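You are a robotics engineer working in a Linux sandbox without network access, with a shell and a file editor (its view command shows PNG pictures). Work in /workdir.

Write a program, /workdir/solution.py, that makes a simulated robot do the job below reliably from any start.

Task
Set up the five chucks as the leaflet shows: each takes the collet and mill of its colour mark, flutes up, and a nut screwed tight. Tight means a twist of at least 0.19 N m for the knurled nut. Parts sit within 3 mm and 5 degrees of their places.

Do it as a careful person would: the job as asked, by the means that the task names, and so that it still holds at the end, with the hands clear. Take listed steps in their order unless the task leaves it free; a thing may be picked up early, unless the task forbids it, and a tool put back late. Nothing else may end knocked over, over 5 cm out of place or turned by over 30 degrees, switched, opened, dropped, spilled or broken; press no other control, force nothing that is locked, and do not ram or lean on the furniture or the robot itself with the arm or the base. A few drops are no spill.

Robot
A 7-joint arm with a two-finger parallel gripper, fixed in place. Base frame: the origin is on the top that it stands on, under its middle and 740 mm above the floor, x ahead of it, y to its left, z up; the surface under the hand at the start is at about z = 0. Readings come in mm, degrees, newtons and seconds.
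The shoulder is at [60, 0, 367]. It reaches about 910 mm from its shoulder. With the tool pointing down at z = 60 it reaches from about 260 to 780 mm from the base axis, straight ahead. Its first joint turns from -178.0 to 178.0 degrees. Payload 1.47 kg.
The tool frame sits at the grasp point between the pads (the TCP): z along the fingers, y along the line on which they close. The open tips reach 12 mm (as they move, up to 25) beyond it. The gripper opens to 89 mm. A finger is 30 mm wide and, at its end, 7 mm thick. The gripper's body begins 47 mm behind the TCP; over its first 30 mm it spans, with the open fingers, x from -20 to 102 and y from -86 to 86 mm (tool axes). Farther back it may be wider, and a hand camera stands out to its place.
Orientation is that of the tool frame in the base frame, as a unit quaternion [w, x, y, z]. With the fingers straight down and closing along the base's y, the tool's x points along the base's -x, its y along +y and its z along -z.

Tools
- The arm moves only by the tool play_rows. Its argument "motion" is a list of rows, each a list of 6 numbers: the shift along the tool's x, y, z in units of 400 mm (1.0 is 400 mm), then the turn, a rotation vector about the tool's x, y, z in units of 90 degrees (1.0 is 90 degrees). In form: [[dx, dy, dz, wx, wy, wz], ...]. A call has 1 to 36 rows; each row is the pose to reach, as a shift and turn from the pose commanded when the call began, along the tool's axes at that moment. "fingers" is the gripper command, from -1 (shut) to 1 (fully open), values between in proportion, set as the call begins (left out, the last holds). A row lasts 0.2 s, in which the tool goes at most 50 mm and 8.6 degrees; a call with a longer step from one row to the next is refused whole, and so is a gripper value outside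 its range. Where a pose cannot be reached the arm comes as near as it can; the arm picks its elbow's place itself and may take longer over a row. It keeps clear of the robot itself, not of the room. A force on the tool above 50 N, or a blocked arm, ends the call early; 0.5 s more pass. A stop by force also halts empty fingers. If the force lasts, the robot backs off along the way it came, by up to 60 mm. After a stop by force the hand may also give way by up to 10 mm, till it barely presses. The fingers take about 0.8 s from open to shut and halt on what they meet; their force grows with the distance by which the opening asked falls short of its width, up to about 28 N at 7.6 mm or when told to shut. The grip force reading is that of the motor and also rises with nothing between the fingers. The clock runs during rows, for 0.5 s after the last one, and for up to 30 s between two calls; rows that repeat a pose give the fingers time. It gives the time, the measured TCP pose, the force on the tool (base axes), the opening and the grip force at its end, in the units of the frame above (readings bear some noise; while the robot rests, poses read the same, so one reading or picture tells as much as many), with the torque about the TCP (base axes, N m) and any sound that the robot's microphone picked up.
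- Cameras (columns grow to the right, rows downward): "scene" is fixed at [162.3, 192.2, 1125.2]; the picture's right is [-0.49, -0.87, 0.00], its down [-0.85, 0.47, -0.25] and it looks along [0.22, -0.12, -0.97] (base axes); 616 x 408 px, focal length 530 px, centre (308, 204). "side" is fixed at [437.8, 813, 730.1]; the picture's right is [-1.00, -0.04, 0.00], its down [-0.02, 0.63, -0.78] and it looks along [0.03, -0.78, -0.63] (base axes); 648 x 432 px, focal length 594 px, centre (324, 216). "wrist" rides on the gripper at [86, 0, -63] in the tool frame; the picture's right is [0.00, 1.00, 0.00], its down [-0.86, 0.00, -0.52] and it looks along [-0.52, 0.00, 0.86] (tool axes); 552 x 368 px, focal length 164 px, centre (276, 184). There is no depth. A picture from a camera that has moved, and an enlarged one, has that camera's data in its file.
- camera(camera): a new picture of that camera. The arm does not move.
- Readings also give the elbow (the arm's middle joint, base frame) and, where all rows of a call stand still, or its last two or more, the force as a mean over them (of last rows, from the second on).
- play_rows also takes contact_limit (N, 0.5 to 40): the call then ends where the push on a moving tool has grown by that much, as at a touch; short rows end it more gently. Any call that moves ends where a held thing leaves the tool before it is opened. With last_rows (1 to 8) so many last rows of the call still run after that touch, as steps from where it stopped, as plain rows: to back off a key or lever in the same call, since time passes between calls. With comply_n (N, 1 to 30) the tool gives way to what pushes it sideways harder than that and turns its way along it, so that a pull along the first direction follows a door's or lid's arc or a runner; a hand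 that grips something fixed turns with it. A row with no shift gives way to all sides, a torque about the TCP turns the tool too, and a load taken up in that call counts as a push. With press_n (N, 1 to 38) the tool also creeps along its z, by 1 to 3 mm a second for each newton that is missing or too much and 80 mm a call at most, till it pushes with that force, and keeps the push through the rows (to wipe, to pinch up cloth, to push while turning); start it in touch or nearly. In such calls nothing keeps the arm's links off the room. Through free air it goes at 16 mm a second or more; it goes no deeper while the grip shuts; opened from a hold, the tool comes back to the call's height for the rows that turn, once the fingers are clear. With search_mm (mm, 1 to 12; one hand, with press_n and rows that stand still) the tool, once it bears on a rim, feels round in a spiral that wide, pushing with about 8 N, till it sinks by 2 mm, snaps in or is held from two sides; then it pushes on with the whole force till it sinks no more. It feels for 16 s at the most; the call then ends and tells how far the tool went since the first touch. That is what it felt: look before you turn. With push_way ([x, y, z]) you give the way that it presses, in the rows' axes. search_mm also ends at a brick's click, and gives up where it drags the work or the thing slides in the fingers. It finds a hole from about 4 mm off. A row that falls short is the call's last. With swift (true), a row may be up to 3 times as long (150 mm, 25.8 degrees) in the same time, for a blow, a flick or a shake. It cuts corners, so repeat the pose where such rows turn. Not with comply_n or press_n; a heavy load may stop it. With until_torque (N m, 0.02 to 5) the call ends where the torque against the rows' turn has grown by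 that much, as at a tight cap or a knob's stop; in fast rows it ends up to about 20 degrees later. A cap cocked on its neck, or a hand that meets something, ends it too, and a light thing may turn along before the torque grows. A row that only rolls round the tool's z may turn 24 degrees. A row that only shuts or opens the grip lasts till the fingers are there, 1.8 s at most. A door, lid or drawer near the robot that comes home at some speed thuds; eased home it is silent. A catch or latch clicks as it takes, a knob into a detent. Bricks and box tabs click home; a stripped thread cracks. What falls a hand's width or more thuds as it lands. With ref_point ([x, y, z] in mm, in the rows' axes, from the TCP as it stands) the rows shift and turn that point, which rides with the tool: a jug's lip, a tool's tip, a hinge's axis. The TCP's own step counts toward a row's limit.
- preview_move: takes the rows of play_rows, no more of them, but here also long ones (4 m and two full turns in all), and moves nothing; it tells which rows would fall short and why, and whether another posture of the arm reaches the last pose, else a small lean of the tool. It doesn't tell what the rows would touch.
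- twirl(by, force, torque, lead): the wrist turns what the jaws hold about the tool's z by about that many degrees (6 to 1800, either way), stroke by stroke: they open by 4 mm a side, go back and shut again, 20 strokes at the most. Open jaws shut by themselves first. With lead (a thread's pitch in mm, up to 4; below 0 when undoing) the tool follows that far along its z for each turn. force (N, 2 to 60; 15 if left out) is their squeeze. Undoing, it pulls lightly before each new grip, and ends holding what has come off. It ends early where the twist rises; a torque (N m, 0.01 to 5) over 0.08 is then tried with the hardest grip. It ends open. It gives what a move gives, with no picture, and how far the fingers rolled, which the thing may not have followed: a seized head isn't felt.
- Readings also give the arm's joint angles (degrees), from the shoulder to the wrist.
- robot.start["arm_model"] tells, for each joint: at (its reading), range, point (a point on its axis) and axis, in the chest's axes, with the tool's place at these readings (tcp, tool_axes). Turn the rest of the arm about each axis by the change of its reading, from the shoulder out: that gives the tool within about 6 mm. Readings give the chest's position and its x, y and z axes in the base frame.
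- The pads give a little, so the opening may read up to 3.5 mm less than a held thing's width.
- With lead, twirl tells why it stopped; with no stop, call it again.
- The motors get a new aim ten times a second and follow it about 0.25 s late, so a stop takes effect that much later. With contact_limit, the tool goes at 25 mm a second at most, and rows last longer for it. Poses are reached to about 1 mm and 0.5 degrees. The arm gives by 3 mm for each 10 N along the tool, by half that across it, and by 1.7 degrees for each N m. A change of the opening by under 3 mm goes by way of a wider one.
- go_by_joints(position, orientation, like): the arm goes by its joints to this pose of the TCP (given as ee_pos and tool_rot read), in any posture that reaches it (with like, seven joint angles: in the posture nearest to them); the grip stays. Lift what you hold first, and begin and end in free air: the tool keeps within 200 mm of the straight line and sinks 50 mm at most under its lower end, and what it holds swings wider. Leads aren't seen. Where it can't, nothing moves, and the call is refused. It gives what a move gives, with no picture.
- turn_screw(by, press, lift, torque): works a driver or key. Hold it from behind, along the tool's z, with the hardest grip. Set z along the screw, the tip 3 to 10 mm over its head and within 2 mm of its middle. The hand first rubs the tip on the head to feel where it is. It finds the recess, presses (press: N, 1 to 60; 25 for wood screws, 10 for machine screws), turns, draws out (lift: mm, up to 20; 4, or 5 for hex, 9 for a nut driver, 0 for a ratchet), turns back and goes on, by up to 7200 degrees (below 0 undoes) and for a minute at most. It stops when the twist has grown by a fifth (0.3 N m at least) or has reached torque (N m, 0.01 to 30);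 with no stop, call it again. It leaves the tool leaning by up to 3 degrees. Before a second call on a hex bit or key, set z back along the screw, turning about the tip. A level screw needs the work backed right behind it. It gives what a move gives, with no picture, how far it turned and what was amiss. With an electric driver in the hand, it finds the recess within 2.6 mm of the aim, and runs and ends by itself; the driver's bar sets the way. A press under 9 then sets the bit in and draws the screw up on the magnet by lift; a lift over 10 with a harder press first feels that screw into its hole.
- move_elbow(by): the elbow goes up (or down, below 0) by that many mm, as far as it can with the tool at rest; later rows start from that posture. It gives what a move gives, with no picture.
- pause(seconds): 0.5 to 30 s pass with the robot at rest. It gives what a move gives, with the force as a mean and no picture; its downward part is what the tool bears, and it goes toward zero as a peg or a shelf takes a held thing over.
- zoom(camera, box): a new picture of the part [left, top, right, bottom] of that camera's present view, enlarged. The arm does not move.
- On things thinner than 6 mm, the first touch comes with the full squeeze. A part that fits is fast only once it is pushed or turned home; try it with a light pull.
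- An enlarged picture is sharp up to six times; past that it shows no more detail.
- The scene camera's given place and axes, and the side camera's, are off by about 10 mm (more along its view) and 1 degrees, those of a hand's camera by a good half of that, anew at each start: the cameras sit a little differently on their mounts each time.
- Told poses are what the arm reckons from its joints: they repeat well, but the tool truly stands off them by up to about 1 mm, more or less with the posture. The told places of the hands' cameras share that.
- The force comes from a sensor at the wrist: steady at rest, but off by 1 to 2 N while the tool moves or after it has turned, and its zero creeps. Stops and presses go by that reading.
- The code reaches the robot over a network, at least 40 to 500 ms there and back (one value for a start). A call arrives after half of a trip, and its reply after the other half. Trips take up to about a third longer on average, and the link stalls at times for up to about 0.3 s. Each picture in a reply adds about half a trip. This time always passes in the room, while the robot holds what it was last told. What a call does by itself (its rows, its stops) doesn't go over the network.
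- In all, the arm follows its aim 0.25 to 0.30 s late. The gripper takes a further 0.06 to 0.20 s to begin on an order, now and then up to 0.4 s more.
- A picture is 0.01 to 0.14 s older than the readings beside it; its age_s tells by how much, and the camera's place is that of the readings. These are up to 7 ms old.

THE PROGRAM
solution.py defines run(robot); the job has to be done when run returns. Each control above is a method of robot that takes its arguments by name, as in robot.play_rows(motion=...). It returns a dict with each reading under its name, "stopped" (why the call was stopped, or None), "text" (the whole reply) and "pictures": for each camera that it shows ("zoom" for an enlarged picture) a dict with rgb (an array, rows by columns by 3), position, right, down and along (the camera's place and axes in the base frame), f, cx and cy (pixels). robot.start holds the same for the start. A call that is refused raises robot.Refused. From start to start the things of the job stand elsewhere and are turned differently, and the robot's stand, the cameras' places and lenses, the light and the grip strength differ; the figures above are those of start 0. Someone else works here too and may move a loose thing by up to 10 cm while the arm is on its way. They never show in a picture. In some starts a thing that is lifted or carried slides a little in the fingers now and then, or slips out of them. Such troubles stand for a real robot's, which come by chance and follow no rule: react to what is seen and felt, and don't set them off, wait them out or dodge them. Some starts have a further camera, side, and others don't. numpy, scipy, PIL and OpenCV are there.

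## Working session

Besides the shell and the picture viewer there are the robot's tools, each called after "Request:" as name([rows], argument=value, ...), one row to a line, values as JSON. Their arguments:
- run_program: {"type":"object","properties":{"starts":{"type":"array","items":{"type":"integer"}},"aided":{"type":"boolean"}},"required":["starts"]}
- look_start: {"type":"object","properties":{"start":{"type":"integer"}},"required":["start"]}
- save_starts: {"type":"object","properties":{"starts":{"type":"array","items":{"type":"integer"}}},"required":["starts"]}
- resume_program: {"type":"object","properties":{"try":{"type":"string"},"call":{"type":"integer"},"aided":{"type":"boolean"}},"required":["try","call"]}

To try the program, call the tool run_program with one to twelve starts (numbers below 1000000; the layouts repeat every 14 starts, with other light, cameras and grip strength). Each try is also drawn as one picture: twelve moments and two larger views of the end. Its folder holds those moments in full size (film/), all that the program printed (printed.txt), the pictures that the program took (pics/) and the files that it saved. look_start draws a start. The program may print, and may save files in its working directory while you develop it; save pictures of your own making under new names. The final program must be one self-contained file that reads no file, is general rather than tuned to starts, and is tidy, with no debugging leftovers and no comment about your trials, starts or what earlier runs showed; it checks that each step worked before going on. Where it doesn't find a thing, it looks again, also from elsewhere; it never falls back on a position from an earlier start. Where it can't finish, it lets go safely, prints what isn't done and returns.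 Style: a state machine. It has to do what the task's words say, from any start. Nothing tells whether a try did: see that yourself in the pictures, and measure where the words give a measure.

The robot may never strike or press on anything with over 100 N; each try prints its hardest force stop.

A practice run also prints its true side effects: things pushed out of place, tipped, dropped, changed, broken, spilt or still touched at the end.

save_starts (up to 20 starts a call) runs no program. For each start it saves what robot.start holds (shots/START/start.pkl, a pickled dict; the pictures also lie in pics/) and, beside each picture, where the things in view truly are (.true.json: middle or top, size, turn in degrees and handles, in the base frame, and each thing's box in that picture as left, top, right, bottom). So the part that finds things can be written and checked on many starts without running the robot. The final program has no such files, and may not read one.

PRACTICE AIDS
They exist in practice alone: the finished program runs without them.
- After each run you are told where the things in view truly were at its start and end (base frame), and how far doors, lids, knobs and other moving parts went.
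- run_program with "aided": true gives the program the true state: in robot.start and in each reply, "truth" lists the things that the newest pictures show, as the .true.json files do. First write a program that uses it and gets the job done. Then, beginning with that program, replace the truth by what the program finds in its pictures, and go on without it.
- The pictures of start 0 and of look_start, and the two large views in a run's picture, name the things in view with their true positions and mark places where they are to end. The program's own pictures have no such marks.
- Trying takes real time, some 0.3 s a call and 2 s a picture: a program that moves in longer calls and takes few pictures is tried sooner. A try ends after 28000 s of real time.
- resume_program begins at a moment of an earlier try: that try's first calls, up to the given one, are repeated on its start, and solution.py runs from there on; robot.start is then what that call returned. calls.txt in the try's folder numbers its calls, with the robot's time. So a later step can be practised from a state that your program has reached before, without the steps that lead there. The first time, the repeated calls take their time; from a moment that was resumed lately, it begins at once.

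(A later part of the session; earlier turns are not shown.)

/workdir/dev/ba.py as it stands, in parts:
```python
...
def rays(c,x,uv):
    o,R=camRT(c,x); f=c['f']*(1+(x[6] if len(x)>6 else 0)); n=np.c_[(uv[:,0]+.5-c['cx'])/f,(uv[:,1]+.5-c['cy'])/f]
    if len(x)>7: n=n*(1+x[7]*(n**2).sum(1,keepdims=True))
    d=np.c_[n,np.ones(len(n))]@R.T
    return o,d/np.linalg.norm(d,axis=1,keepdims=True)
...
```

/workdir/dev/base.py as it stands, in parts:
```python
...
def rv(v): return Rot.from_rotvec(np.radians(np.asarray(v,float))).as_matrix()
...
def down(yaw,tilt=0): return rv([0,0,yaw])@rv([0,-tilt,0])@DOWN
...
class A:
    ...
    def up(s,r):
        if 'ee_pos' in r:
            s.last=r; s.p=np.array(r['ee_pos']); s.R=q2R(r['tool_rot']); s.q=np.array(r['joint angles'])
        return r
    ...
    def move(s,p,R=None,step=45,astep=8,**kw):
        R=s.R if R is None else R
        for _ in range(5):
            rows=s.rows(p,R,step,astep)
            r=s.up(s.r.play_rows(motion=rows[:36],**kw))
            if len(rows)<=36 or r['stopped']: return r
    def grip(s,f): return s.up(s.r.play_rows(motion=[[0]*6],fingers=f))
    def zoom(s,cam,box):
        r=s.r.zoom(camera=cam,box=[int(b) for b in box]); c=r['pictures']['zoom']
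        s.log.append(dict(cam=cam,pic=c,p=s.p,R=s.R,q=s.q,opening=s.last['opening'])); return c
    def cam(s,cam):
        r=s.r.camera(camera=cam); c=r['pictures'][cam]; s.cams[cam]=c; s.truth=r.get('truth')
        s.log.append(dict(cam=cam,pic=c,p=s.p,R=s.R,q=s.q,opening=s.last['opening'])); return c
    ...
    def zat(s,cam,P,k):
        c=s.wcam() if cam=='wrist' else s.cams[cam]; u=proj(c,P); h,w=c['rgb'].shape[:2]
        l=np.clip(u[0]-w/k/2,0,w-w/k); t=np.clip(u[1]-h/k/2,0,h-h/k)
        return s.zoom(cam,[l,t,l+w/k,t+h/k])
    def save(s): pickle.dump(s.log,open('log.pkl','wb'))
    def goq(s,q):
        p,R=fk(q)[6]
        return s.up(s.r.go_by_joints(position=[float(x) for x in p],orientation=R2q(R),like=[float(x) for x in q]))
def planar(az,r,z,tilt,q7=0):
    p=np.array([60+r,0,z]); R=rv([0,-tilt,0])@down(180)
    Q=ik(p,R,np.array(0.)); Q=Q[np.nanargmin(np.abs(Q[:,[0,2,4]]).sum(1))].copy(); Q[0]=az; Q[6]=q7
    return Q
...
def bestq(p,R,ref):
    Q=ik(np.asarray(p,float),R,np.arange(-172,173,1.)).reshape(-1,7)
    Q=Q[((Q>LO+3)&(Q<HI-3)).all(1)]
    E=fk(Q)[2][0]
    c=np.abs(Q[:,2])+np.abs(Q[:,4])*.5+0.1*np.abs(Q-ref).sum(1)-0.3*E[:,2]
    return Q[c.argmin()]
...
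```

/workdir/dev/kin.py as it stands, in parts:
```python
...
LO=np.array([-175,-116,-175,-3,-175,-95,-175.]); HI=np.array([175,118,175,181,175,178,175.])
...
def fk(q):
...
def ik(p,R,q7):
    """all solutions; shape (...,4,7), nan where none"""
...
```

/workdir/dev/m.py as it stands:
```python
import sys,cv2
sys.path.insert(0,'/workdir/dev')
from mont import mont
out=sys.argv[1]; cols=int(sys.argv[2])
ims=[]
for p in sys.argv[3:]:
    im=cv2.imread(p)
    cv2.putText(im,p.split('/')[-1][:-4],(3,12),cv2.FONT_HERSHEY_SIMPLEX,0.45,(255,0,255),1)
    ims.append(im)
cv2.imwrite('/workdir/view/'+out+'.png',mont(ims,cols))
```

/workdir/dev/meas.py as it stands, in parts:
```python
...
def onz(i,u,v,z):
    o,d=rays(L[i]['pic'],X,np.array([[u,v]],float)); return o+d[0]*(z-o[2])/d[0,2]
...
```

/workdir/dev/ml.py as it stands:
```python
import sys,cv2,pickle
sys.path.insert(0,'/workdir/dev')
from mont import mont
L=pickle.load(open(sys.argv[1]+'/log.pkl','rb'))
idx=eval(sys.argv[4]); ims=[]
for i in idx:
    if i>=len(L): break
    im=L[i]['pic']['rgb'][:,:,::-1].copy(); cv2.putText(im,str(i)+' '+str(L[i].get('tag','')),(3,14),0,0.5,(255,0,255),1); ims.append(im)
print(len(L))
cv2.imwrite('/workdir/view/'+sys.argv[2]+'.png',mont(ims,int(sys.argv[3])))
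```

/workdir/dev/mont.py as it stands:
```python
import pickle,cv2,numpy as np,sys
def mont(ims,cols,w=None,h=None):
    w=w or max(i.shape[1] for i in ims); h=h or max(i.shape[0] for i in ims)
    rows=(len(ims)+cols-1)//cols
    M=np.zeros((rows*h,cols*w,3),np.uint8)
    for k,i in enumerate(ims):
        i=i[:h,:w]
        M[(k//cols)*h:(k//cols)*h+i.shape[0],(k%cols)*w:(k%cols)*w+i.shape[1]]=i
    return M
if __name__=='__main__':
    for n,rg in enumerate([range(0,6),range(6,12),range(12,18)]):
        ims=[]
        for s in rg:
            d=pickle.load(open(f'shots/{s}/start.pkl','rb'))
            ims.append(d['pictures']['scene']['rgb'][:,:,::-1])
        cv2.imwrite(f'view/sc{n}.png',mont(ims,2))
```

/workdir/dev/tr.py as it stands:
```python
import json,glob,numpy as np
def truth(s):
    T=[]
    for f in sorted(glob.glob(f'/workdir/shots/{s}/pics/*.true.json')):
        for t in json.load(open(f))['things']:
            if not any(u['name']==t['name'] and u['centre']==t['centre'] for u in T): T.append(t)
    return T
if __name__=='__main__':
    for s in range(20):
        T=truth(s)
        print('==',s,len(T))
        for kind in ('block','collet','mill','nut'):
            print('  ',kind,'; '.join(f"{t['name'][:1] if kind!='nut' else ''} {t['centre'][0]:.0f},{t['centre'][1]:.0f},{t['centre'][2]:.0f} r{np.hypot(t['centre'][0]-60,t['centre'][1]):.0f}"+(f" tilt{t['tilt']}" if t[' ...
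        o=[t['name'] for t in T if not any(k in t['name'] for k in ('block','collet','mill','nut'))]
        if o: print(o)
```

View /workdir/view/a.png

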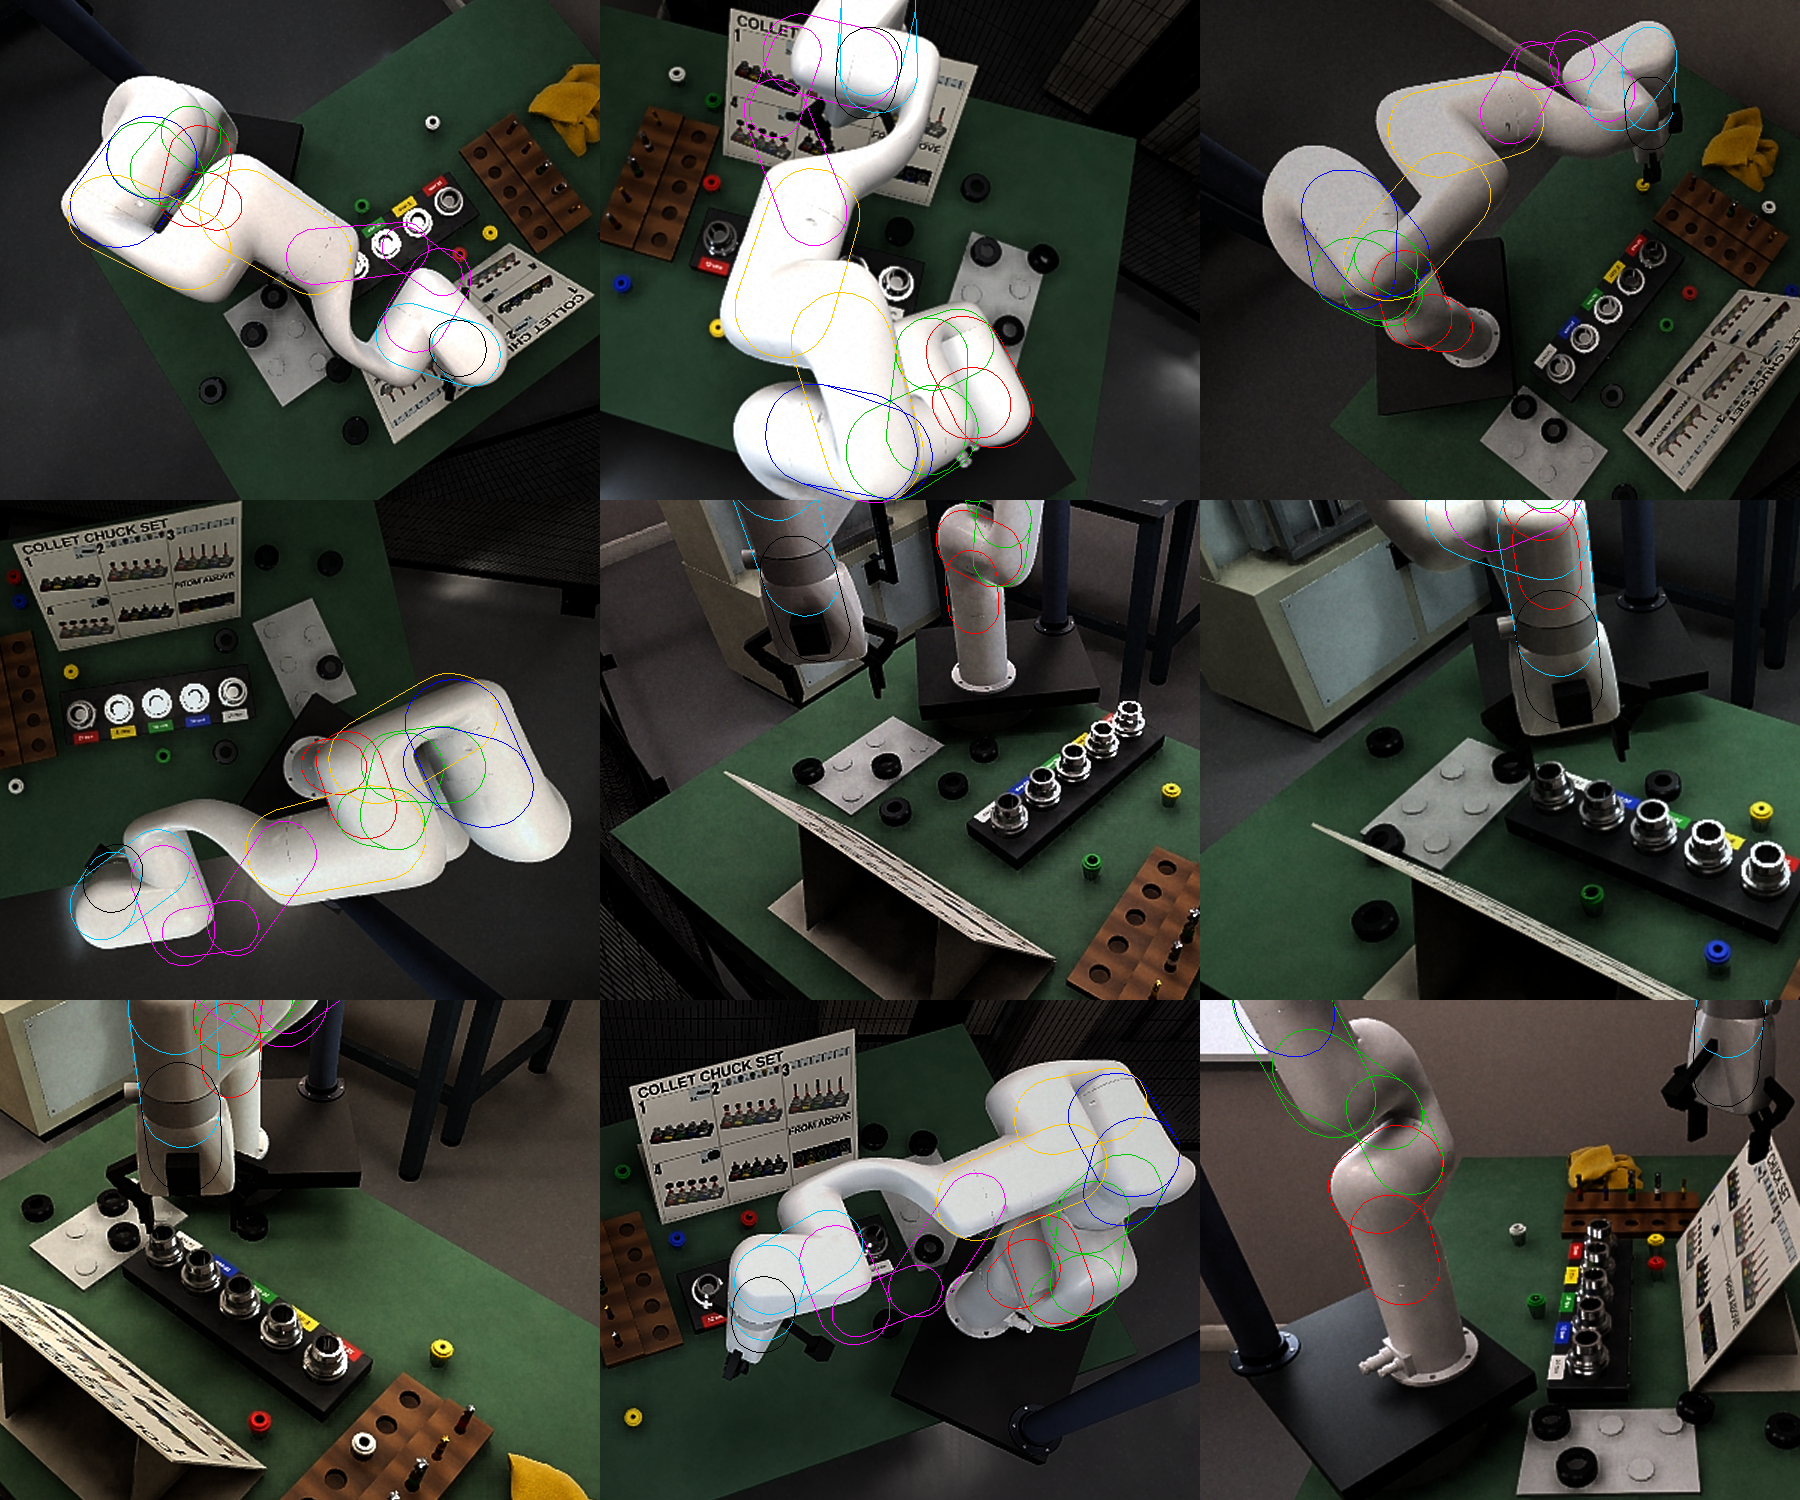

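```bash
cd /workdir/dev; python3 - <<'E'
from ba import *
L=pickle.load(open('/workdir/runs/003_start0/log.pkl','rb'))
def tp(i,u,v,ax,val):
    l=L[i]; o,d=rays(l['pic'],np.zeros(6),np.array([[u,v]],float)); o=l['R'].T@(o-l['p']); d=l['R'].T@d[0]
    return o+d*(val-o[ax])/d[ax]
# view 1 : along y ; near finger outer face y=51.4
ref=(tp(1,858-648+2,413,1,51.4)+tp(1,946-648,414,1,51.4))/2; print(ref,tp(1,858-648+2,413,1,51.4)); off=ref-[0,51.4,12]
for n,u,v,y in (('body bl',845,268,48),('body br',985,268,48),('box bl',740,135,16),('box br',808,135,16),('box tl',737,48,16),('cam low',1205,175,14),('cam left',1133,135,14),('cam right',1236,122,14),('cam top',1165,55,-14),('stalk',1022,45,7),('stalk',1150,115,7),('stalkroot top',1025,0,0),('body tl',812,20,35),('body tr',1020,20,35),('knuckle',886,320,80),('knuckle',922,320,80),('link',855,325,55),('link',944,325,55)):
    print(n,tp(1,u-648,v,1,y)-off)
print()
for i,du,dv,pts,w in ((5,0,864,(('tipL',175,1200,-15),('tipR',450,1207,-15),('stepR',482,1175,-10),('pinR',480,1115,-16),('pin2R',527,1078,-14),('kneeR',579,1015,-6),('kneeR2',577,1035,-6),('rootR',472,970,-6),('bodyR',468,1075,-20),('bodybot',400,1095,-21),('boxR',371,1018,-53),('boxRb',369,1103,-53)),88.8),(9,648,864,(('tipL',875,1220,-15),('tipR',1046,1225,-15),('stepR',1074,1191,-10),('pinR',1070,1135,-16),('pin2R',1118,1098,-14),('kneeR',1186,1050,-6),('kneeR2',1184,1067,-6)),52.8)):
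    P=[tp(i,u-du,v-dv,0,x) for n,u,v,x in pts]; off=(P[0]+P[1])/2-[-15,0,np.sqrt(55**2-(w/2-9)**2)-30]
    for p,n in zip(P,pts): print(n[0],p-off)
E
```

```text
[-2.88 51.4  18.07] [-18.01  51.4   18.5 ]
body bl [-20.69  48.   -55.2 ]
body br [ 25.4   48.   -56.99]
box bl [-57.12  16.   -84.51]
box br [-34.32  16.   -85.27]
box tl [ -56.81   16.   -121.1 ]
cam low [ 99.74  14.   -70.41]
cam left [ 73.78  14.   -87.2 ]
cam right [106.89  14.   -93.91]
cam top [ 85.82 -14.   -99.62]
stalk [  35.26    7.   -118.27]
stalk [ 79.75   7.   -90.25]
stalkroot top [  35.67   -0.   -131.25]
body tl [ -31.41   35.   -147.01]
body tr [  31.56   35.   -148.86]
knuckle [ -6.68  80.   -64.34]
knuckle [  4.57  80.   -64.8 ]
link [-17.05  55.   -35.67]
link [ 12.62  55.   -36.89]

tipL [-15.   -49.2   12.12]
tipR [-15.    49.2   12.06]
stepR [-10.    60.     0.23]
pinR [-16.    56.11 -37.16]
pin2R [-14.    70.64 -53.52]
kneeR [ -6.    86.33 -75.43]
kneeR2 [ -6.    86.68 -66.22]
rootR [ -6.    49.83 -94.46]
bodyR [-20.    50.17 -60.46]
bodybot [-21.    28.23 -51.26]
boxR [ -53.     15.72 -117.46]
boxRb [-53.    16.45 -81.12]
tipL [-15.   -30.91  22.03]
tipR [-15.    30.91  22.32]
stepR [-10.    40.45   9.19]
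pinR [-16.    36.82 -26.88]
pin2R [-14.    52.16 -43.65]
kneeR [ -6.    74.23 -59.2 ]
kneeR2 [ -6.    74.33 -51.09]
```

```bash
cd /workdir && cat >> dev/base.py <<'E'
def tip(w): return np.sqrt(55**2-(w/2-9)**2)-30
def fing(w): return w/44.4-1
def show(tag,r):
    ex=[l for l in r['text'].split('\n') if l.split(':')[0] not in ('time','ee_pos','tool_rot','force','wrist_torque','opening','grasp_force','joint angles','elbow','chest position','chest axes',"joints allow a turn about the tool's z of")]
    print(tag,r['time'],r['ee_pos'],'F',r['force'],'T',r['wrist_torque'],'o',r['opening'],r['grasp_force'],'q7',r['joint angles'][6],ex)
def tru(a,name,near=None):
    a.cam('wrist')
    T=[t for t in a.truth if name in t['name']]
    if near is not None: T=sorted(T,key=lambda t:np.linalg.norm(np.array(t['centre'][:2])-near[:2]))[:1]
    print('   truth',[(t['name'],t['centre'],t['tilt'],t['yaw'],t['foot_top_z']) for t in T]); return np.array(T[0]['centre'])
E
cat > dev/e4.py <<'E'
def run(robot):
    a=A(robot); R=down(180+45)
    C=np.array([514.6,170.4])
    a.move(a.p+[0,0,100])
    a.goq(planar(20,450,380,0))
    a.goq(bestq([434,334,150],R,a.q))
    show('down',a.move([434,334,28+24.5],R,step=25,fingers=fing(50)))
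    show('grip',a.grip(-1))
    show('lift',a.move([434,334,180],R,step=25))
    show('over',a.move([*C,160],R,step=25)); tru(a,'red-top')
    a.zoom('wrist',[184,160,368,283])
    show('in',a.move([*C,93+24.5],R,contact_limit=6)); tru(a,'red-top')
    show('open',a.grip(fing(45))); tru(a,'red-top')
    a.move([*C,140],R); a.grip(fing(14))
    show('push',a.move([*C,115],R,contact_limit=15)); c=tru(a,'red-top')
    a.move([*C,200],R)
    R=down(180+45+90)
    a.move([624,337,150],R,fingers=fing(40))
    show('down',a.move([624,337,60+25],R,step=20))
    show('grip',a.grip(-1))
    show('lift',a.move([624,337,200],R,step=20));tru(a,'red-band')
    a.move([*c[:2],190],R,step=25);tru(a,'red-band')
    a.zoom('wrist',[184,160,368,283])
    show('in',a.move([*c[:2],135],R,contact_limit=5));tru(a,'red-band')
    a.zoom('wrist',[184,160,368,283])
    show('search',a.up(robot.play_rows(motion=[[0]*6]*5,press_n=10,search_mm=4)));tru(a,'red-band')
    a.zat('side',[*C,110],5)
    show('open',a.grip(fing(40))); tru(a,'red-band')
    a.move([*C,250],R)
    R=down(180+45)
    a.move([275,100,200],R,fingers=fing(70))
    show('down',a.move([275,100,6+22],R,step=25))
    show('grip',a.grip(-1))
    show('lift',a.move([275,100,200],R,step=25))
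    a.move([*c[:2],190],R,step=25);tru(a,'nut',a.p)
    a.zoom('wrist',[184,160,368,283])
    a.move([*c[:2],140],R,step=15)
    show('in',a.move([*c[:2],100],R,contact_limit=6));tru(a,'nut',a.p)
    a.zoom('wrist',[184,160,368,283]);a.zat('side',[*C,110],5)
    t=time.time()
    show('twirl',a.up(robot.twirl(by=1500,lead=1.5,torque=0.3)));tru(a,'nut',a.p); print(time.time()-t)
    a.zoom('wrist',[184,160,368,283]);a.zat('side',[*C,110],5)
    a.move([*C,250]);a.zat('side',[*C,110],5)
    a.save()
E
cat dev/kin.py dev/base.py dev/e4.py > solution.py
```

```text
(no output)
```

Request:
run_program(starts=[7], aided=true)

```text
start 7: the program ran to its end; ended at 148 s after 53 calls; force stops 0; side effects: none; picture: runs/006_start7/film.png
truly, at the start (base frame, mm): chuck setting block middle [400.0, 53.0, 46.0], turned -135.0 degrees; red-topped collet middle [434.0, 334.0, 20.0], turned 102.0 degrees; red-banded mill middle [624.0, 337.0, 47.0], turned -135.0 degrees; yellow-topped collet middle [390.0, 213.0, 20.0], turned -68.0 degrees; yellow-banded mill middle [783.0, 179.0, 41.0], turned -135.0 degrees; green-topped collet middle [467.0, -48.0, 20.0], turned 124.0 degrees; green-banded mill middle [704.0, 258.0, 51.0], turned -135.0 degrees; blue-topped collet middle [597.0, 78.0, 20.0], turned -142.0 degrees; blue-banded mill middle [664.0, 298.0, 43.0], turned -135.0 degrees; white-topped collet middle [827.0, 269.0, 20.0], turned -25.0 degrees; white-banded mill middle [743.0, 219.0, 48.0], turned -135.0 degrees; knurled nut middle [174.0, -113.0, 19.0], turned -135.0 degrees; knurled nut middle [407.0, -321.0, 11.0], turned -128.0 degrees; knurled nut middle [275.0, 100.0, 11.0], turned 77.0 degrees; knurled nut middle [44.0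, -297.0, 11.0], turned -121.0 degrees; knurled nut middle [279.0, -305.0, 18.0], turned -131.0 degrees
truly, at the end (base frame, mm): chuck setting block middle [399.0, 53.0, 46.0], turned -135.0 degrees; red-topped collet middle [516.0, 169.0, 82.0], turned 106.0 degrees; red-banded mill middle [516.0, 169.0, 104.0], turned -131.0 degrees; yellow-topped collet middle [390.0, 213.0, 20.0], turned -68.0 degrees; yellow-banded mill middle [783.0, 179.0, 41.0], turned -135.0 degrees; green-topped collet middle [467.0, -48.0, 20.0], turned 124.0 degrees; green-banded mill middle [703.0, 258.0, 51.0], turned -135.0 degrees; blue-topped collet middle [597.0, 78.0, 20.0], turned -142.0 degrees; blue-banded mill middle [664.0, 298.0, 43.0], turned -135.0 degrees; white-topped collet middle [827.0, 269.0, 20.0], turned -25.0 degrees; white-banded mill middle [743.0, 219.0, 48.0], turned -135.0 degrees; knurled nut middle [174.0, -113.0, 19.0], turned -135.0 degrees; knurled nut middle [407.0, -321.0, 11.0], turned -128.0 degrees; knurled nut middle [515.0, 169.0, 91.0], turned 77.0 degrees; knurled nut middle [44.0, -297.0, 11.0], turned -121.0 degrees; knurled nut middle [279.0, -305.0, 18.0], turned -131.0 degrees
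 as was asked; the commanded pose now lies on the row's line, as far along as the tool got"]
   truth [('red-topped collet', [516.0, 170.0, 82.0], 0, 103.0, [62.0, 102.0])]
down 27.6 [623.9, 337.6, 85.6] F [-0.3, 0.3, 0.0] T [-0.03, -0.05, 0.02] o 39.9 0.0 q7 -97.1 []
grip 28.9 [623.7, 337.4, 85.2] F [-0.2, 0.6, 0.1] T [-0.01, -0.1, 0.03] o 11.9 27.4 q7 -97.1 ['mean force: [-0.4, 0.4, -0.02]']
lift 30.7 [624.1, 337.2, 199.3] F [-0.1, 0.3, -1.5] T [-0.04, -0.01, 0.02] o 11.9 27.8 q7 -99.0 []
   truth [('red-banded mill', [624.0, 337.0, 161.0], 0, -135.0, [119.0, 202.0])]
   truth [('red-banded mill', [516.0, 169.0, 151.0], 0, -135.0, [110.0, 193.0])]
in 36.3 [516.7, 170.2, 141.9] F [-0.5, -0.5, 0.3] T [0.01, 0.01, 0.01] o 11.9 28.2 q7 -109.0 ["stopped in row 2: the force on the tool changed by as much as was asked; the commanded pose now lies on the row's line, as far along as the tool got"]
   truth [('red-banded mill', [516.0, 170.0, 104.0], 0, -135.0, [62.0, 145.0])]
search 53.9 [512.6, 172.3, 140.9] F [2.7, -8.4, 10.1] T [-0.23, 0.0, -0.03] o 11.9 27.9 q7 -106.7 ['mean force: [-0.39, -0.65, 6.71]', 'the tool went since the first touch: [-4.1, 1.9, -1.1]']
   truth [('red-banded mill', [514.0, 171.0, 104.0], 4, -130.0, [62.0, 146.0])]
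open 56.2 [512.7, 172.3, 140.9] F [0.2, -0.2, 0.1] T [0.02, 0.03, 0.0] o 39.9 0.0 q7 -106.6 ['mean force: [0.22, -0.3, 0.19]']
   truth [('red-banded mill', [516.0, 169.0, 104.0], 0, -131.0, [62.0, 145.0])]
down 62.9 [274.3, 99.0, 28.3] F [0.6, -0.2, 0.0] T [0.03, 0.09, -0.03] o 70.0 0.1 q7 15.2 []
grip 64.7 [274.7, 99.1, 28.0] F [0.8, 0.4, 0.2] T [-0.05, 0.1, -0.02] o 54.1 28.2 q7 15.1 ['mean force: [0.29, 0.1, 0.51]']
lift 67.4 [274.5, 99.8, 200.0] F [0.1, 0.0, -1.2] T [-0.01, 0.02, -0.02] o 54.1 27.6 q7 -33.0 []
   truth [('knurled nut', [517.0, 170.0, 174.0], 1, 76.0, [163.0, 185.0])]
in 74.0 [515.2, 169.2, 113.2] F [0.5, -0.2, -2.1] T [0.0, 0.06, 0.04] o 54.1 28.0 q7 -13.2 ["stopped in row 1: the force on the tool changed by as much as was asked; the commanded pose now lies on the row's line, as far along as the tool got"]
   truth [('knurled nut', [515.0, 169.0, 96.0], 0, 77.0, [85.0, 107.0])]
twirl 146.2 [515.6, 170.3, 109.0] F [-0.1, 0.1, -0.4] T [-0.01, -0.02, 0.01] o 67.7 0.2 q7 101.5 ['mean force: [-0.07, 0.18, -0.42]', 'fingers rolled: 1068.0', 'strokes: 8', 'stopped: the twist at the wrist rose to the torque asked for']
   truth [('knurled nut', [515.0, 169.0, 91.0], 0, 77.0, [81.0, 102.0])]
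102.72752904891968
```

```bash
cd /workdir; cat runs/006_start7/printed.txt;  python3 dev/ml.py runs/006_start7 a 3 '[1,7,9,11,14,16,17,20,21]'
```

```text
down 8.2 [434.2, 334.8, 52.6] F [0.2, -0.1, 0.1] T [0.01, 0.03, -0.04] o 50.2 0.0 q7 -1.6 []
grip 10.0 [433.9, 334.6, 52.4] F [0.4, -0.1, 0.0] T [0.0, 0.05, -0.04] o 31.7 27.7 q7 -1.5 ['mean force: [0.38, -0.02, 0.07]']
lift 11.8 [434.0, 333.8, 180.4] F [0.8, -0.3, -1.4] T [0.06, 0.11, -0.05] o 31.7 27.3 q7 -2.4 []
over 14.1 [515.2, 169.4, 159.7] F [0.5, 0.0, -1.2] T [-0.01, 0.07, -0.05] o 31.7 27.8 q7 -24.9 []
   truth [('red-topped collet', [515.0, 169.0, 127.0], 0, 101.0, [107.0, 148.0])]
in 16.7 [514.7, 170.3, 118.2] F [0.1, -0.6, -1.3] T [0.01, -0.06, -0.01] o 31.7 27.7 q7 -26.4 []
   truth [('red-topped collet', [515.0, 170.0, 86.0], 0, 102.0, [66.0, 106.0])]
open 18.0 [514.7, 170.4, 118.2] F [0.1, -0.2, 0.4] T [0.03, 0.02, 0.0] o 45.2 0.1 q7 -26.3 ['mean force: [0.14, -0.31, -0.15]']
   truth [('red-topped collet', [515.0, 170.0, 82.0], 0, 103.0, [62.0, 102.0])]
push 21.9 [515.2, 170.5, 127.4] F [0.0, 0.4, 0.6] T [-0.04, -0.05, 0.0] o 13.9 0.1 q7 -26.5 ["stopped in row 1: the force on the tool changed by as much as was asked; the commanded pose now lies on the row's line, as far along as the tool got"]
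   truth [('red-topped collet', [516.0, 170.0, 82.0], 0, 103.0, [62.0, 102.0])]
down 27.6 [623.9, 337.6, 85.6] F [-0.3, 0.3, 0.0] T [-0.03, -0.05, 0.02] o 39.9 0.0 q7 -97.1 []
grip 28.9 [623.7, 337.4, 85.2] F [-0.2, 0.6, 0.1] T [-0.01, -0.1, 0.03] o 11.9 27.4 q7 -97.1 ['mean force: [-0.4, 0.4, -0.02]']
lift 30.7 [624.1, 337.2, 199.3] F [-0.1, 0.3, -1.5] T [-0.04, -0.01, 0.02] o 11.9 27.8 q7 -99.0 []
   truth [('red-banded mill', [624.0, 337.0, 161.0], 0, -135.0, [119.0, 202.0])]
   truth [('red-banded mill', [516.0, 169.0, 151.0], 0, -135.0, [110.0, 193.0])]
in 36.3 [516.7, 170.2, 141.9] F [-0.5, -0.5, 0.3] T [0.01, 0.01, 0.01] o 11.9 28.2 q7 -109.0 ["stopped in row 2: the force on the tool changed by as much as was asked; the commanded pose now lies on the row's line, as far along as the tool got"]
   truth [('red-banded mill', [516.0, 170.0, 104.0], 0, -135.0, [62.0, 145.0])]
search 53.9 [512.6, 172.3, 140.9] F [2.7, -8.4, 10.1] T [-0.23, 0.0, -0.03] o 11.9 27.9 q7 -106.7 ['mean force: [-0.39, -0.65, 6.71]', 'the tool went since the first touch: [-4.1, 1.9, -1.1]']
   truth [('red-banded mill', [514.0, 171.0, 104.0], 4, -130.0, [62.0, 146.0])]
open 56.2 [512.7, 172.3, 140.9] F [0.2, -0.2, 0.1] T [0.02, 0.03, 0.0] o 39.9 0.0 q7 -106.6 ['mean force: [0.22, -0.3, 0.19]']
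   truth [('red-banded mill', [516.0, 169.0, 104.0], 0, -131.0, [62.0, 145.0])]
down 62.9 [274.3, 99.0, 28.3] F [0.6, -0.2, 0.0] T [0.03, 0.09, -0.03] o 70.0 0.1 q7 15.2 []
grip 64.7 [274.7, 99.1, 28.0] F [0.8, 0.4, 0.2] T [-0.05, 0.1, -0.02] o 54.1 28.2 q7 15.1 ['mean force: [0.29, 0.1, 0.51]']
lift 67.4 [274.5, 99.8, 200.0] F [0.1, 0.0, -1.2] T [-0.01, 0.02, -0.02] o 54.1 27.6 q7 -33.0 []
   truth [('knurled nut', [517.0, 170.0, 174.0], 1, 76.0, [163.0, 185.0])]
in 74.0 [515.2, 169.2, 113.2] F [0.5, -0.2, -2.1] T [0.0, 0.06, 0.04] o 54.1 28.0 q7 -13.2 ["stopped in row 1: the force on the tool changed by as much as was asked; the commanded pose now lies on the row's line, as far along as the tool got"]
   truth [('knurled nut', [515.0, 169.0, 96.0], 0, 77.0, [85.0, 107.0])]
twirl 146.2 [515.6, 170.3, 109.0] F [-0.1, 0.1, -0.4] T [-0.01, -0.02, 0.01] o 67.7 0.2 q7 101.5 ['mean force: [-0.07, 0.18, -0.42]', 'fingers rolled: 1068.0', 'strokes: 8', 'stopped: the twist at the wrist rose to the torque asked for']
   truth [('knurled nut', [515.0, 169.0, 91.0], 0, 77.0, [81.0, 102.0])]
102.72752904891968
22
```

View /workdir/view/a.png

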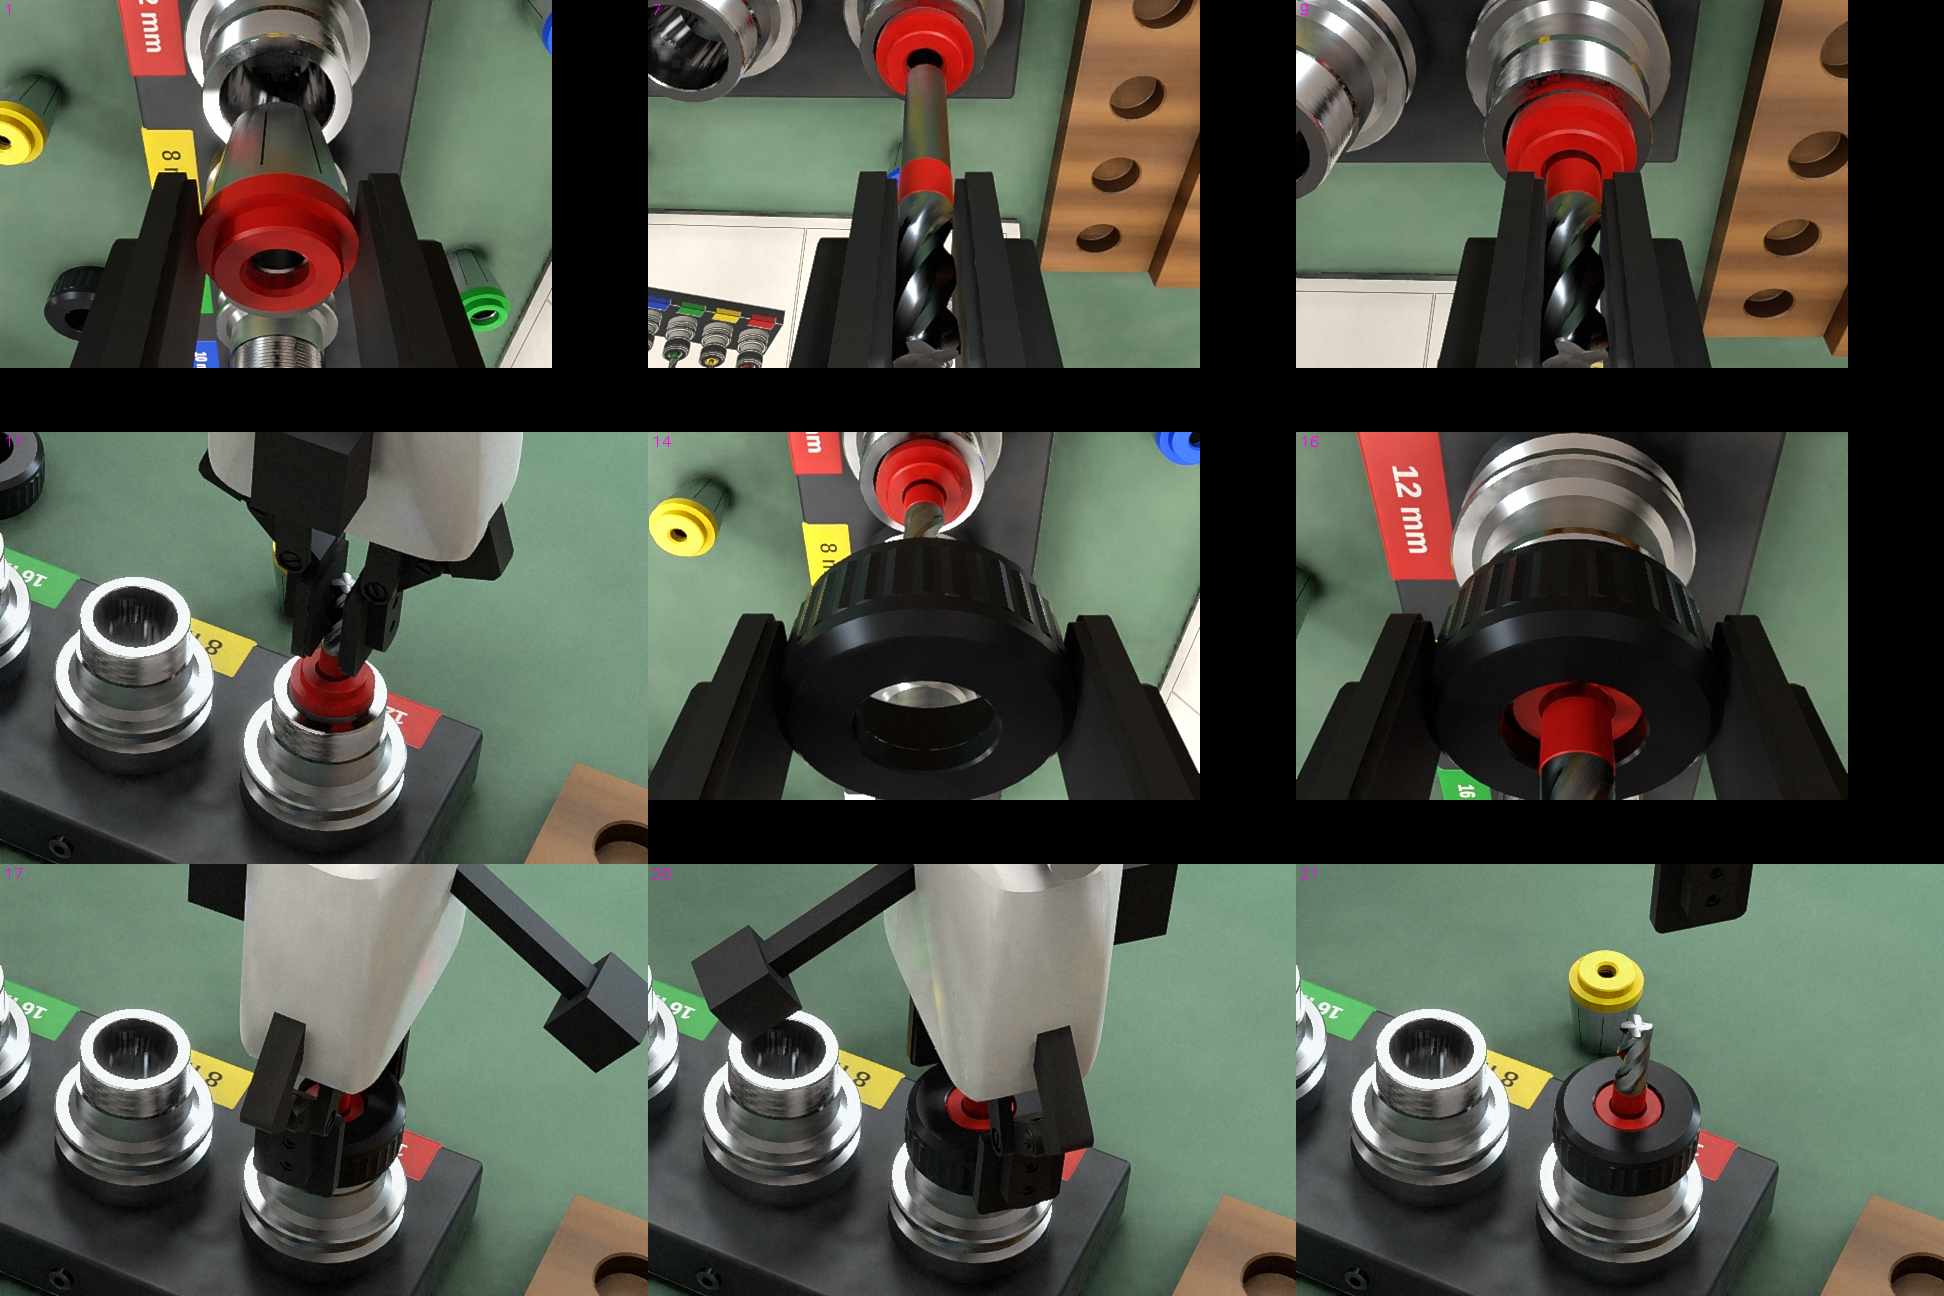

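```bash
cd /workdir
cd dev; python3 - <<'E'
from meas import *
k=1944/1820
def g(i,u,v): j=i-15; return (i,u*k-648*(j%3),v*k-432*(j//3))
print(onz(*g(19,918,670),0),onz(*g(19,875,682),0),onz(*g(19,965,682),0),onz(*g(15,262,220),0),onz(*g(15,232,240),0))
E
cat > col.py <<'E'
def chain(a,b,r,r2=None):
    a,b=np.array(a,float),np.array(b,float); r2=r2 or r
    n=int(np.ceil(np.linalg.norm(b-a)/(0.9*min(r,r2))))+1
    return np.c_[np.linspace(a,b,n),np.linspace(r,r2,n)]
LINKS={0:np.r_[chain((0,-8,0),(0,60,0),47)],
 1:np.r_[chain((0,75,0),(0,70,110),42),chain((0,40,135),(0,0,140),47),chain((0,0,170),(0,0,200),47)],
 2:np.r_[chain((-52,0,-80),(-52,0,0),47),chain((0,15,0),(0,-60,0),45)],
 3:np.r_[chain((0,-70,0),(-65,-65,75),40),chain((-77,0,90),(-77,0,180),43)],
 4:np.r_[chain((0,-15,-140),(0,-70,-75),32,22),chain((0,-75,-55),(0,-75,-30),22),chain((0,-58,0),(0,-30,0),38)],
 5:np.r_[chain((0,0,0),(0,22,0),39),chain((-38,10,0),(-38,10,30),40),chain((-76,0,-10),(-76,0,100),39)]}
def hand(w):
    h,t=w/2,tip(w); S=[]
    kn=np.arctan2(t+30,h-9)-np.radians(24.5)
    for s in (1,-1):
        for z in (3.5,10): S.append(chain((-11.5,s*(h+3.5),t-z),(11.5,s*(h+3.5),t-z),4.5)[::2])
        for z in (20,33): S.append([[x,s*(h+7.5),t-z,8] for x in (-7.5,7.5)])
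        for y,z in ((12,48),(24,62)): S.append([[x,s*(h+y),t-z,10] for x in (-7,7)])
        S.append([[0,s*(35+49*np.cos(kn)),-91+49*np.sin(kn),11]])
    S+=[chain((0,-30,-70),(0,30,-70),23),chain((0,-24,-100),(0,24,-100),30),chain((0,-10,-130),(0,10,-130),38)]
    S+=[chain((-42,0,-95),(-42,0,-110),20),chain((50,0,-114),(72,0,-98),11),[[91,0,-80,24]]]
    return np.concatenate(S)
def place(F,S): return F[0][...,None,:]+S[:,:3]@np.swapaxes(F[1],-1,-2)
def boxd(P,lo,hi):
    d=np.maximum(lo-P,P-hi); return np.linalg.norm(np.maximum(d,0),axis=-1)+np.minimum(d.max(-1),0)
def cyld(P,c,r,z0,z1):
    d=np.stack([np.hypot(P[...,0]-c[0],P[...,1]-c[1])-r,np.maximum(z0-P[...,2],P[...,2]-z1)],-1)
    return np.linalg.norm(np.maximum(d,0),axis=-1)+np.minimum(d.max(-1),0)
def selfrep(q,w):
    F=fk(q); S=dict(LINKS); S[6]=hand(w); P={k:place(F[k],S[k]) for k in S}; out=[]
    for k in (2,3,4,5,6):
        D={'plate':boxd(P[k],np.array([-145,-128,75]),np.array([135,205,100])),'flange':cyld(P[k],(60,0),63,100,110),'column':cyld(P[k],(60,0),46,100,367),'pole':cyld(P[k],(-100,160),35,100,1500),'ped':cyld(P[k],(0,0),130,0,75)}
        for j in (0,1,2,3):
            if k-j>2: D[f'L{j+1}']=(np.linalg.norm(P[k][:,None]-P[j],axis=-1)-S[j][:,3]).min(1)
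        for n,d in D.items():
            d=d-S[k][:,3]; i=d.argmin(); out.append((round(float(d[i]),1),f'L{k+1}',S[k][i,:3].round().astype(int).tolist(),n))
    return sorted(out)
E
cat > e5.py <<'E'
def run(robot):
    a=A(robot); rng=np.random.RandomState(int(a.p[0]*10)); a.grip(fing(66)); out=[]
    a.move(a.p+[0,0,60]); home=planar(15,400,330,0); a.goq(home)
    while len(out)<22:
        yaw=rng.uniform(-70,70); tilt=rng.uniform(-45,5); flip=rng.rand()<.25
        R=rv([0,0,yaw])@rv([0,-tilt,0])@down(0 if flip else 180)
        p=np.array([rng.uniform(160,260),rng.uniform(0,120),rng.choice([45,45,115])])
        Q=ik(p,R,np.arange(-150,150,3.)).reshape(-1,7); Q=Q[((Q>LO+12)&(Q<HI-12)).all(1)]
        Q=Q[(fk(Q)[2][0][:,2]>480)&(np.abs(Q[:,2])<110)]
        if not len(Q): continue
        q=Q[rng.randint(len(Q))]; d=selfrep(q,66)[0][0]; H=place(fk(q)[6],hand(66))
        if not 25<d<40 or (H[:,2]-hand(66)[:,3]).min()<12 or H[:,1].min()<-50: continue
        try:
            r=a.goq(q)
        except robot.Refused as e:
            out.append(('ref',q,str(e))); print('ref',selfrep(q,66)[:2],str(e)[:30]); continue
        if r['stopped']: print(r['stopped'])
        q0=a.q; p0=a.p; v=np.array([60,0,p[2]])-p; v*=50/np.linalg.norm(v)
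        r=a.move(p+v,R,step=5); msg=r.get('out of reach, approached as far as the arm can')
        a.up(robot.pause(seconds=.5))
        out.append(('lim',a.q,msg,q0,p+v,R))
        a.move(p0,R)
        try: a.goq(home)
        except robot.Refused: pass
    pickle.dump(out,open('lim.pkl','wb'))
E
cd ..; cat dev/kin.py dev/base.py dev/col.py dev/e5.py > solution.py
```

```text
[   0.68 -105.56   -0.  ] [ 63.19 -84.42   0.  ] [-70.84 -84.74   0.  ] [104.5  -21.66   0.  ] [79.62 74.54  0.  ]
```

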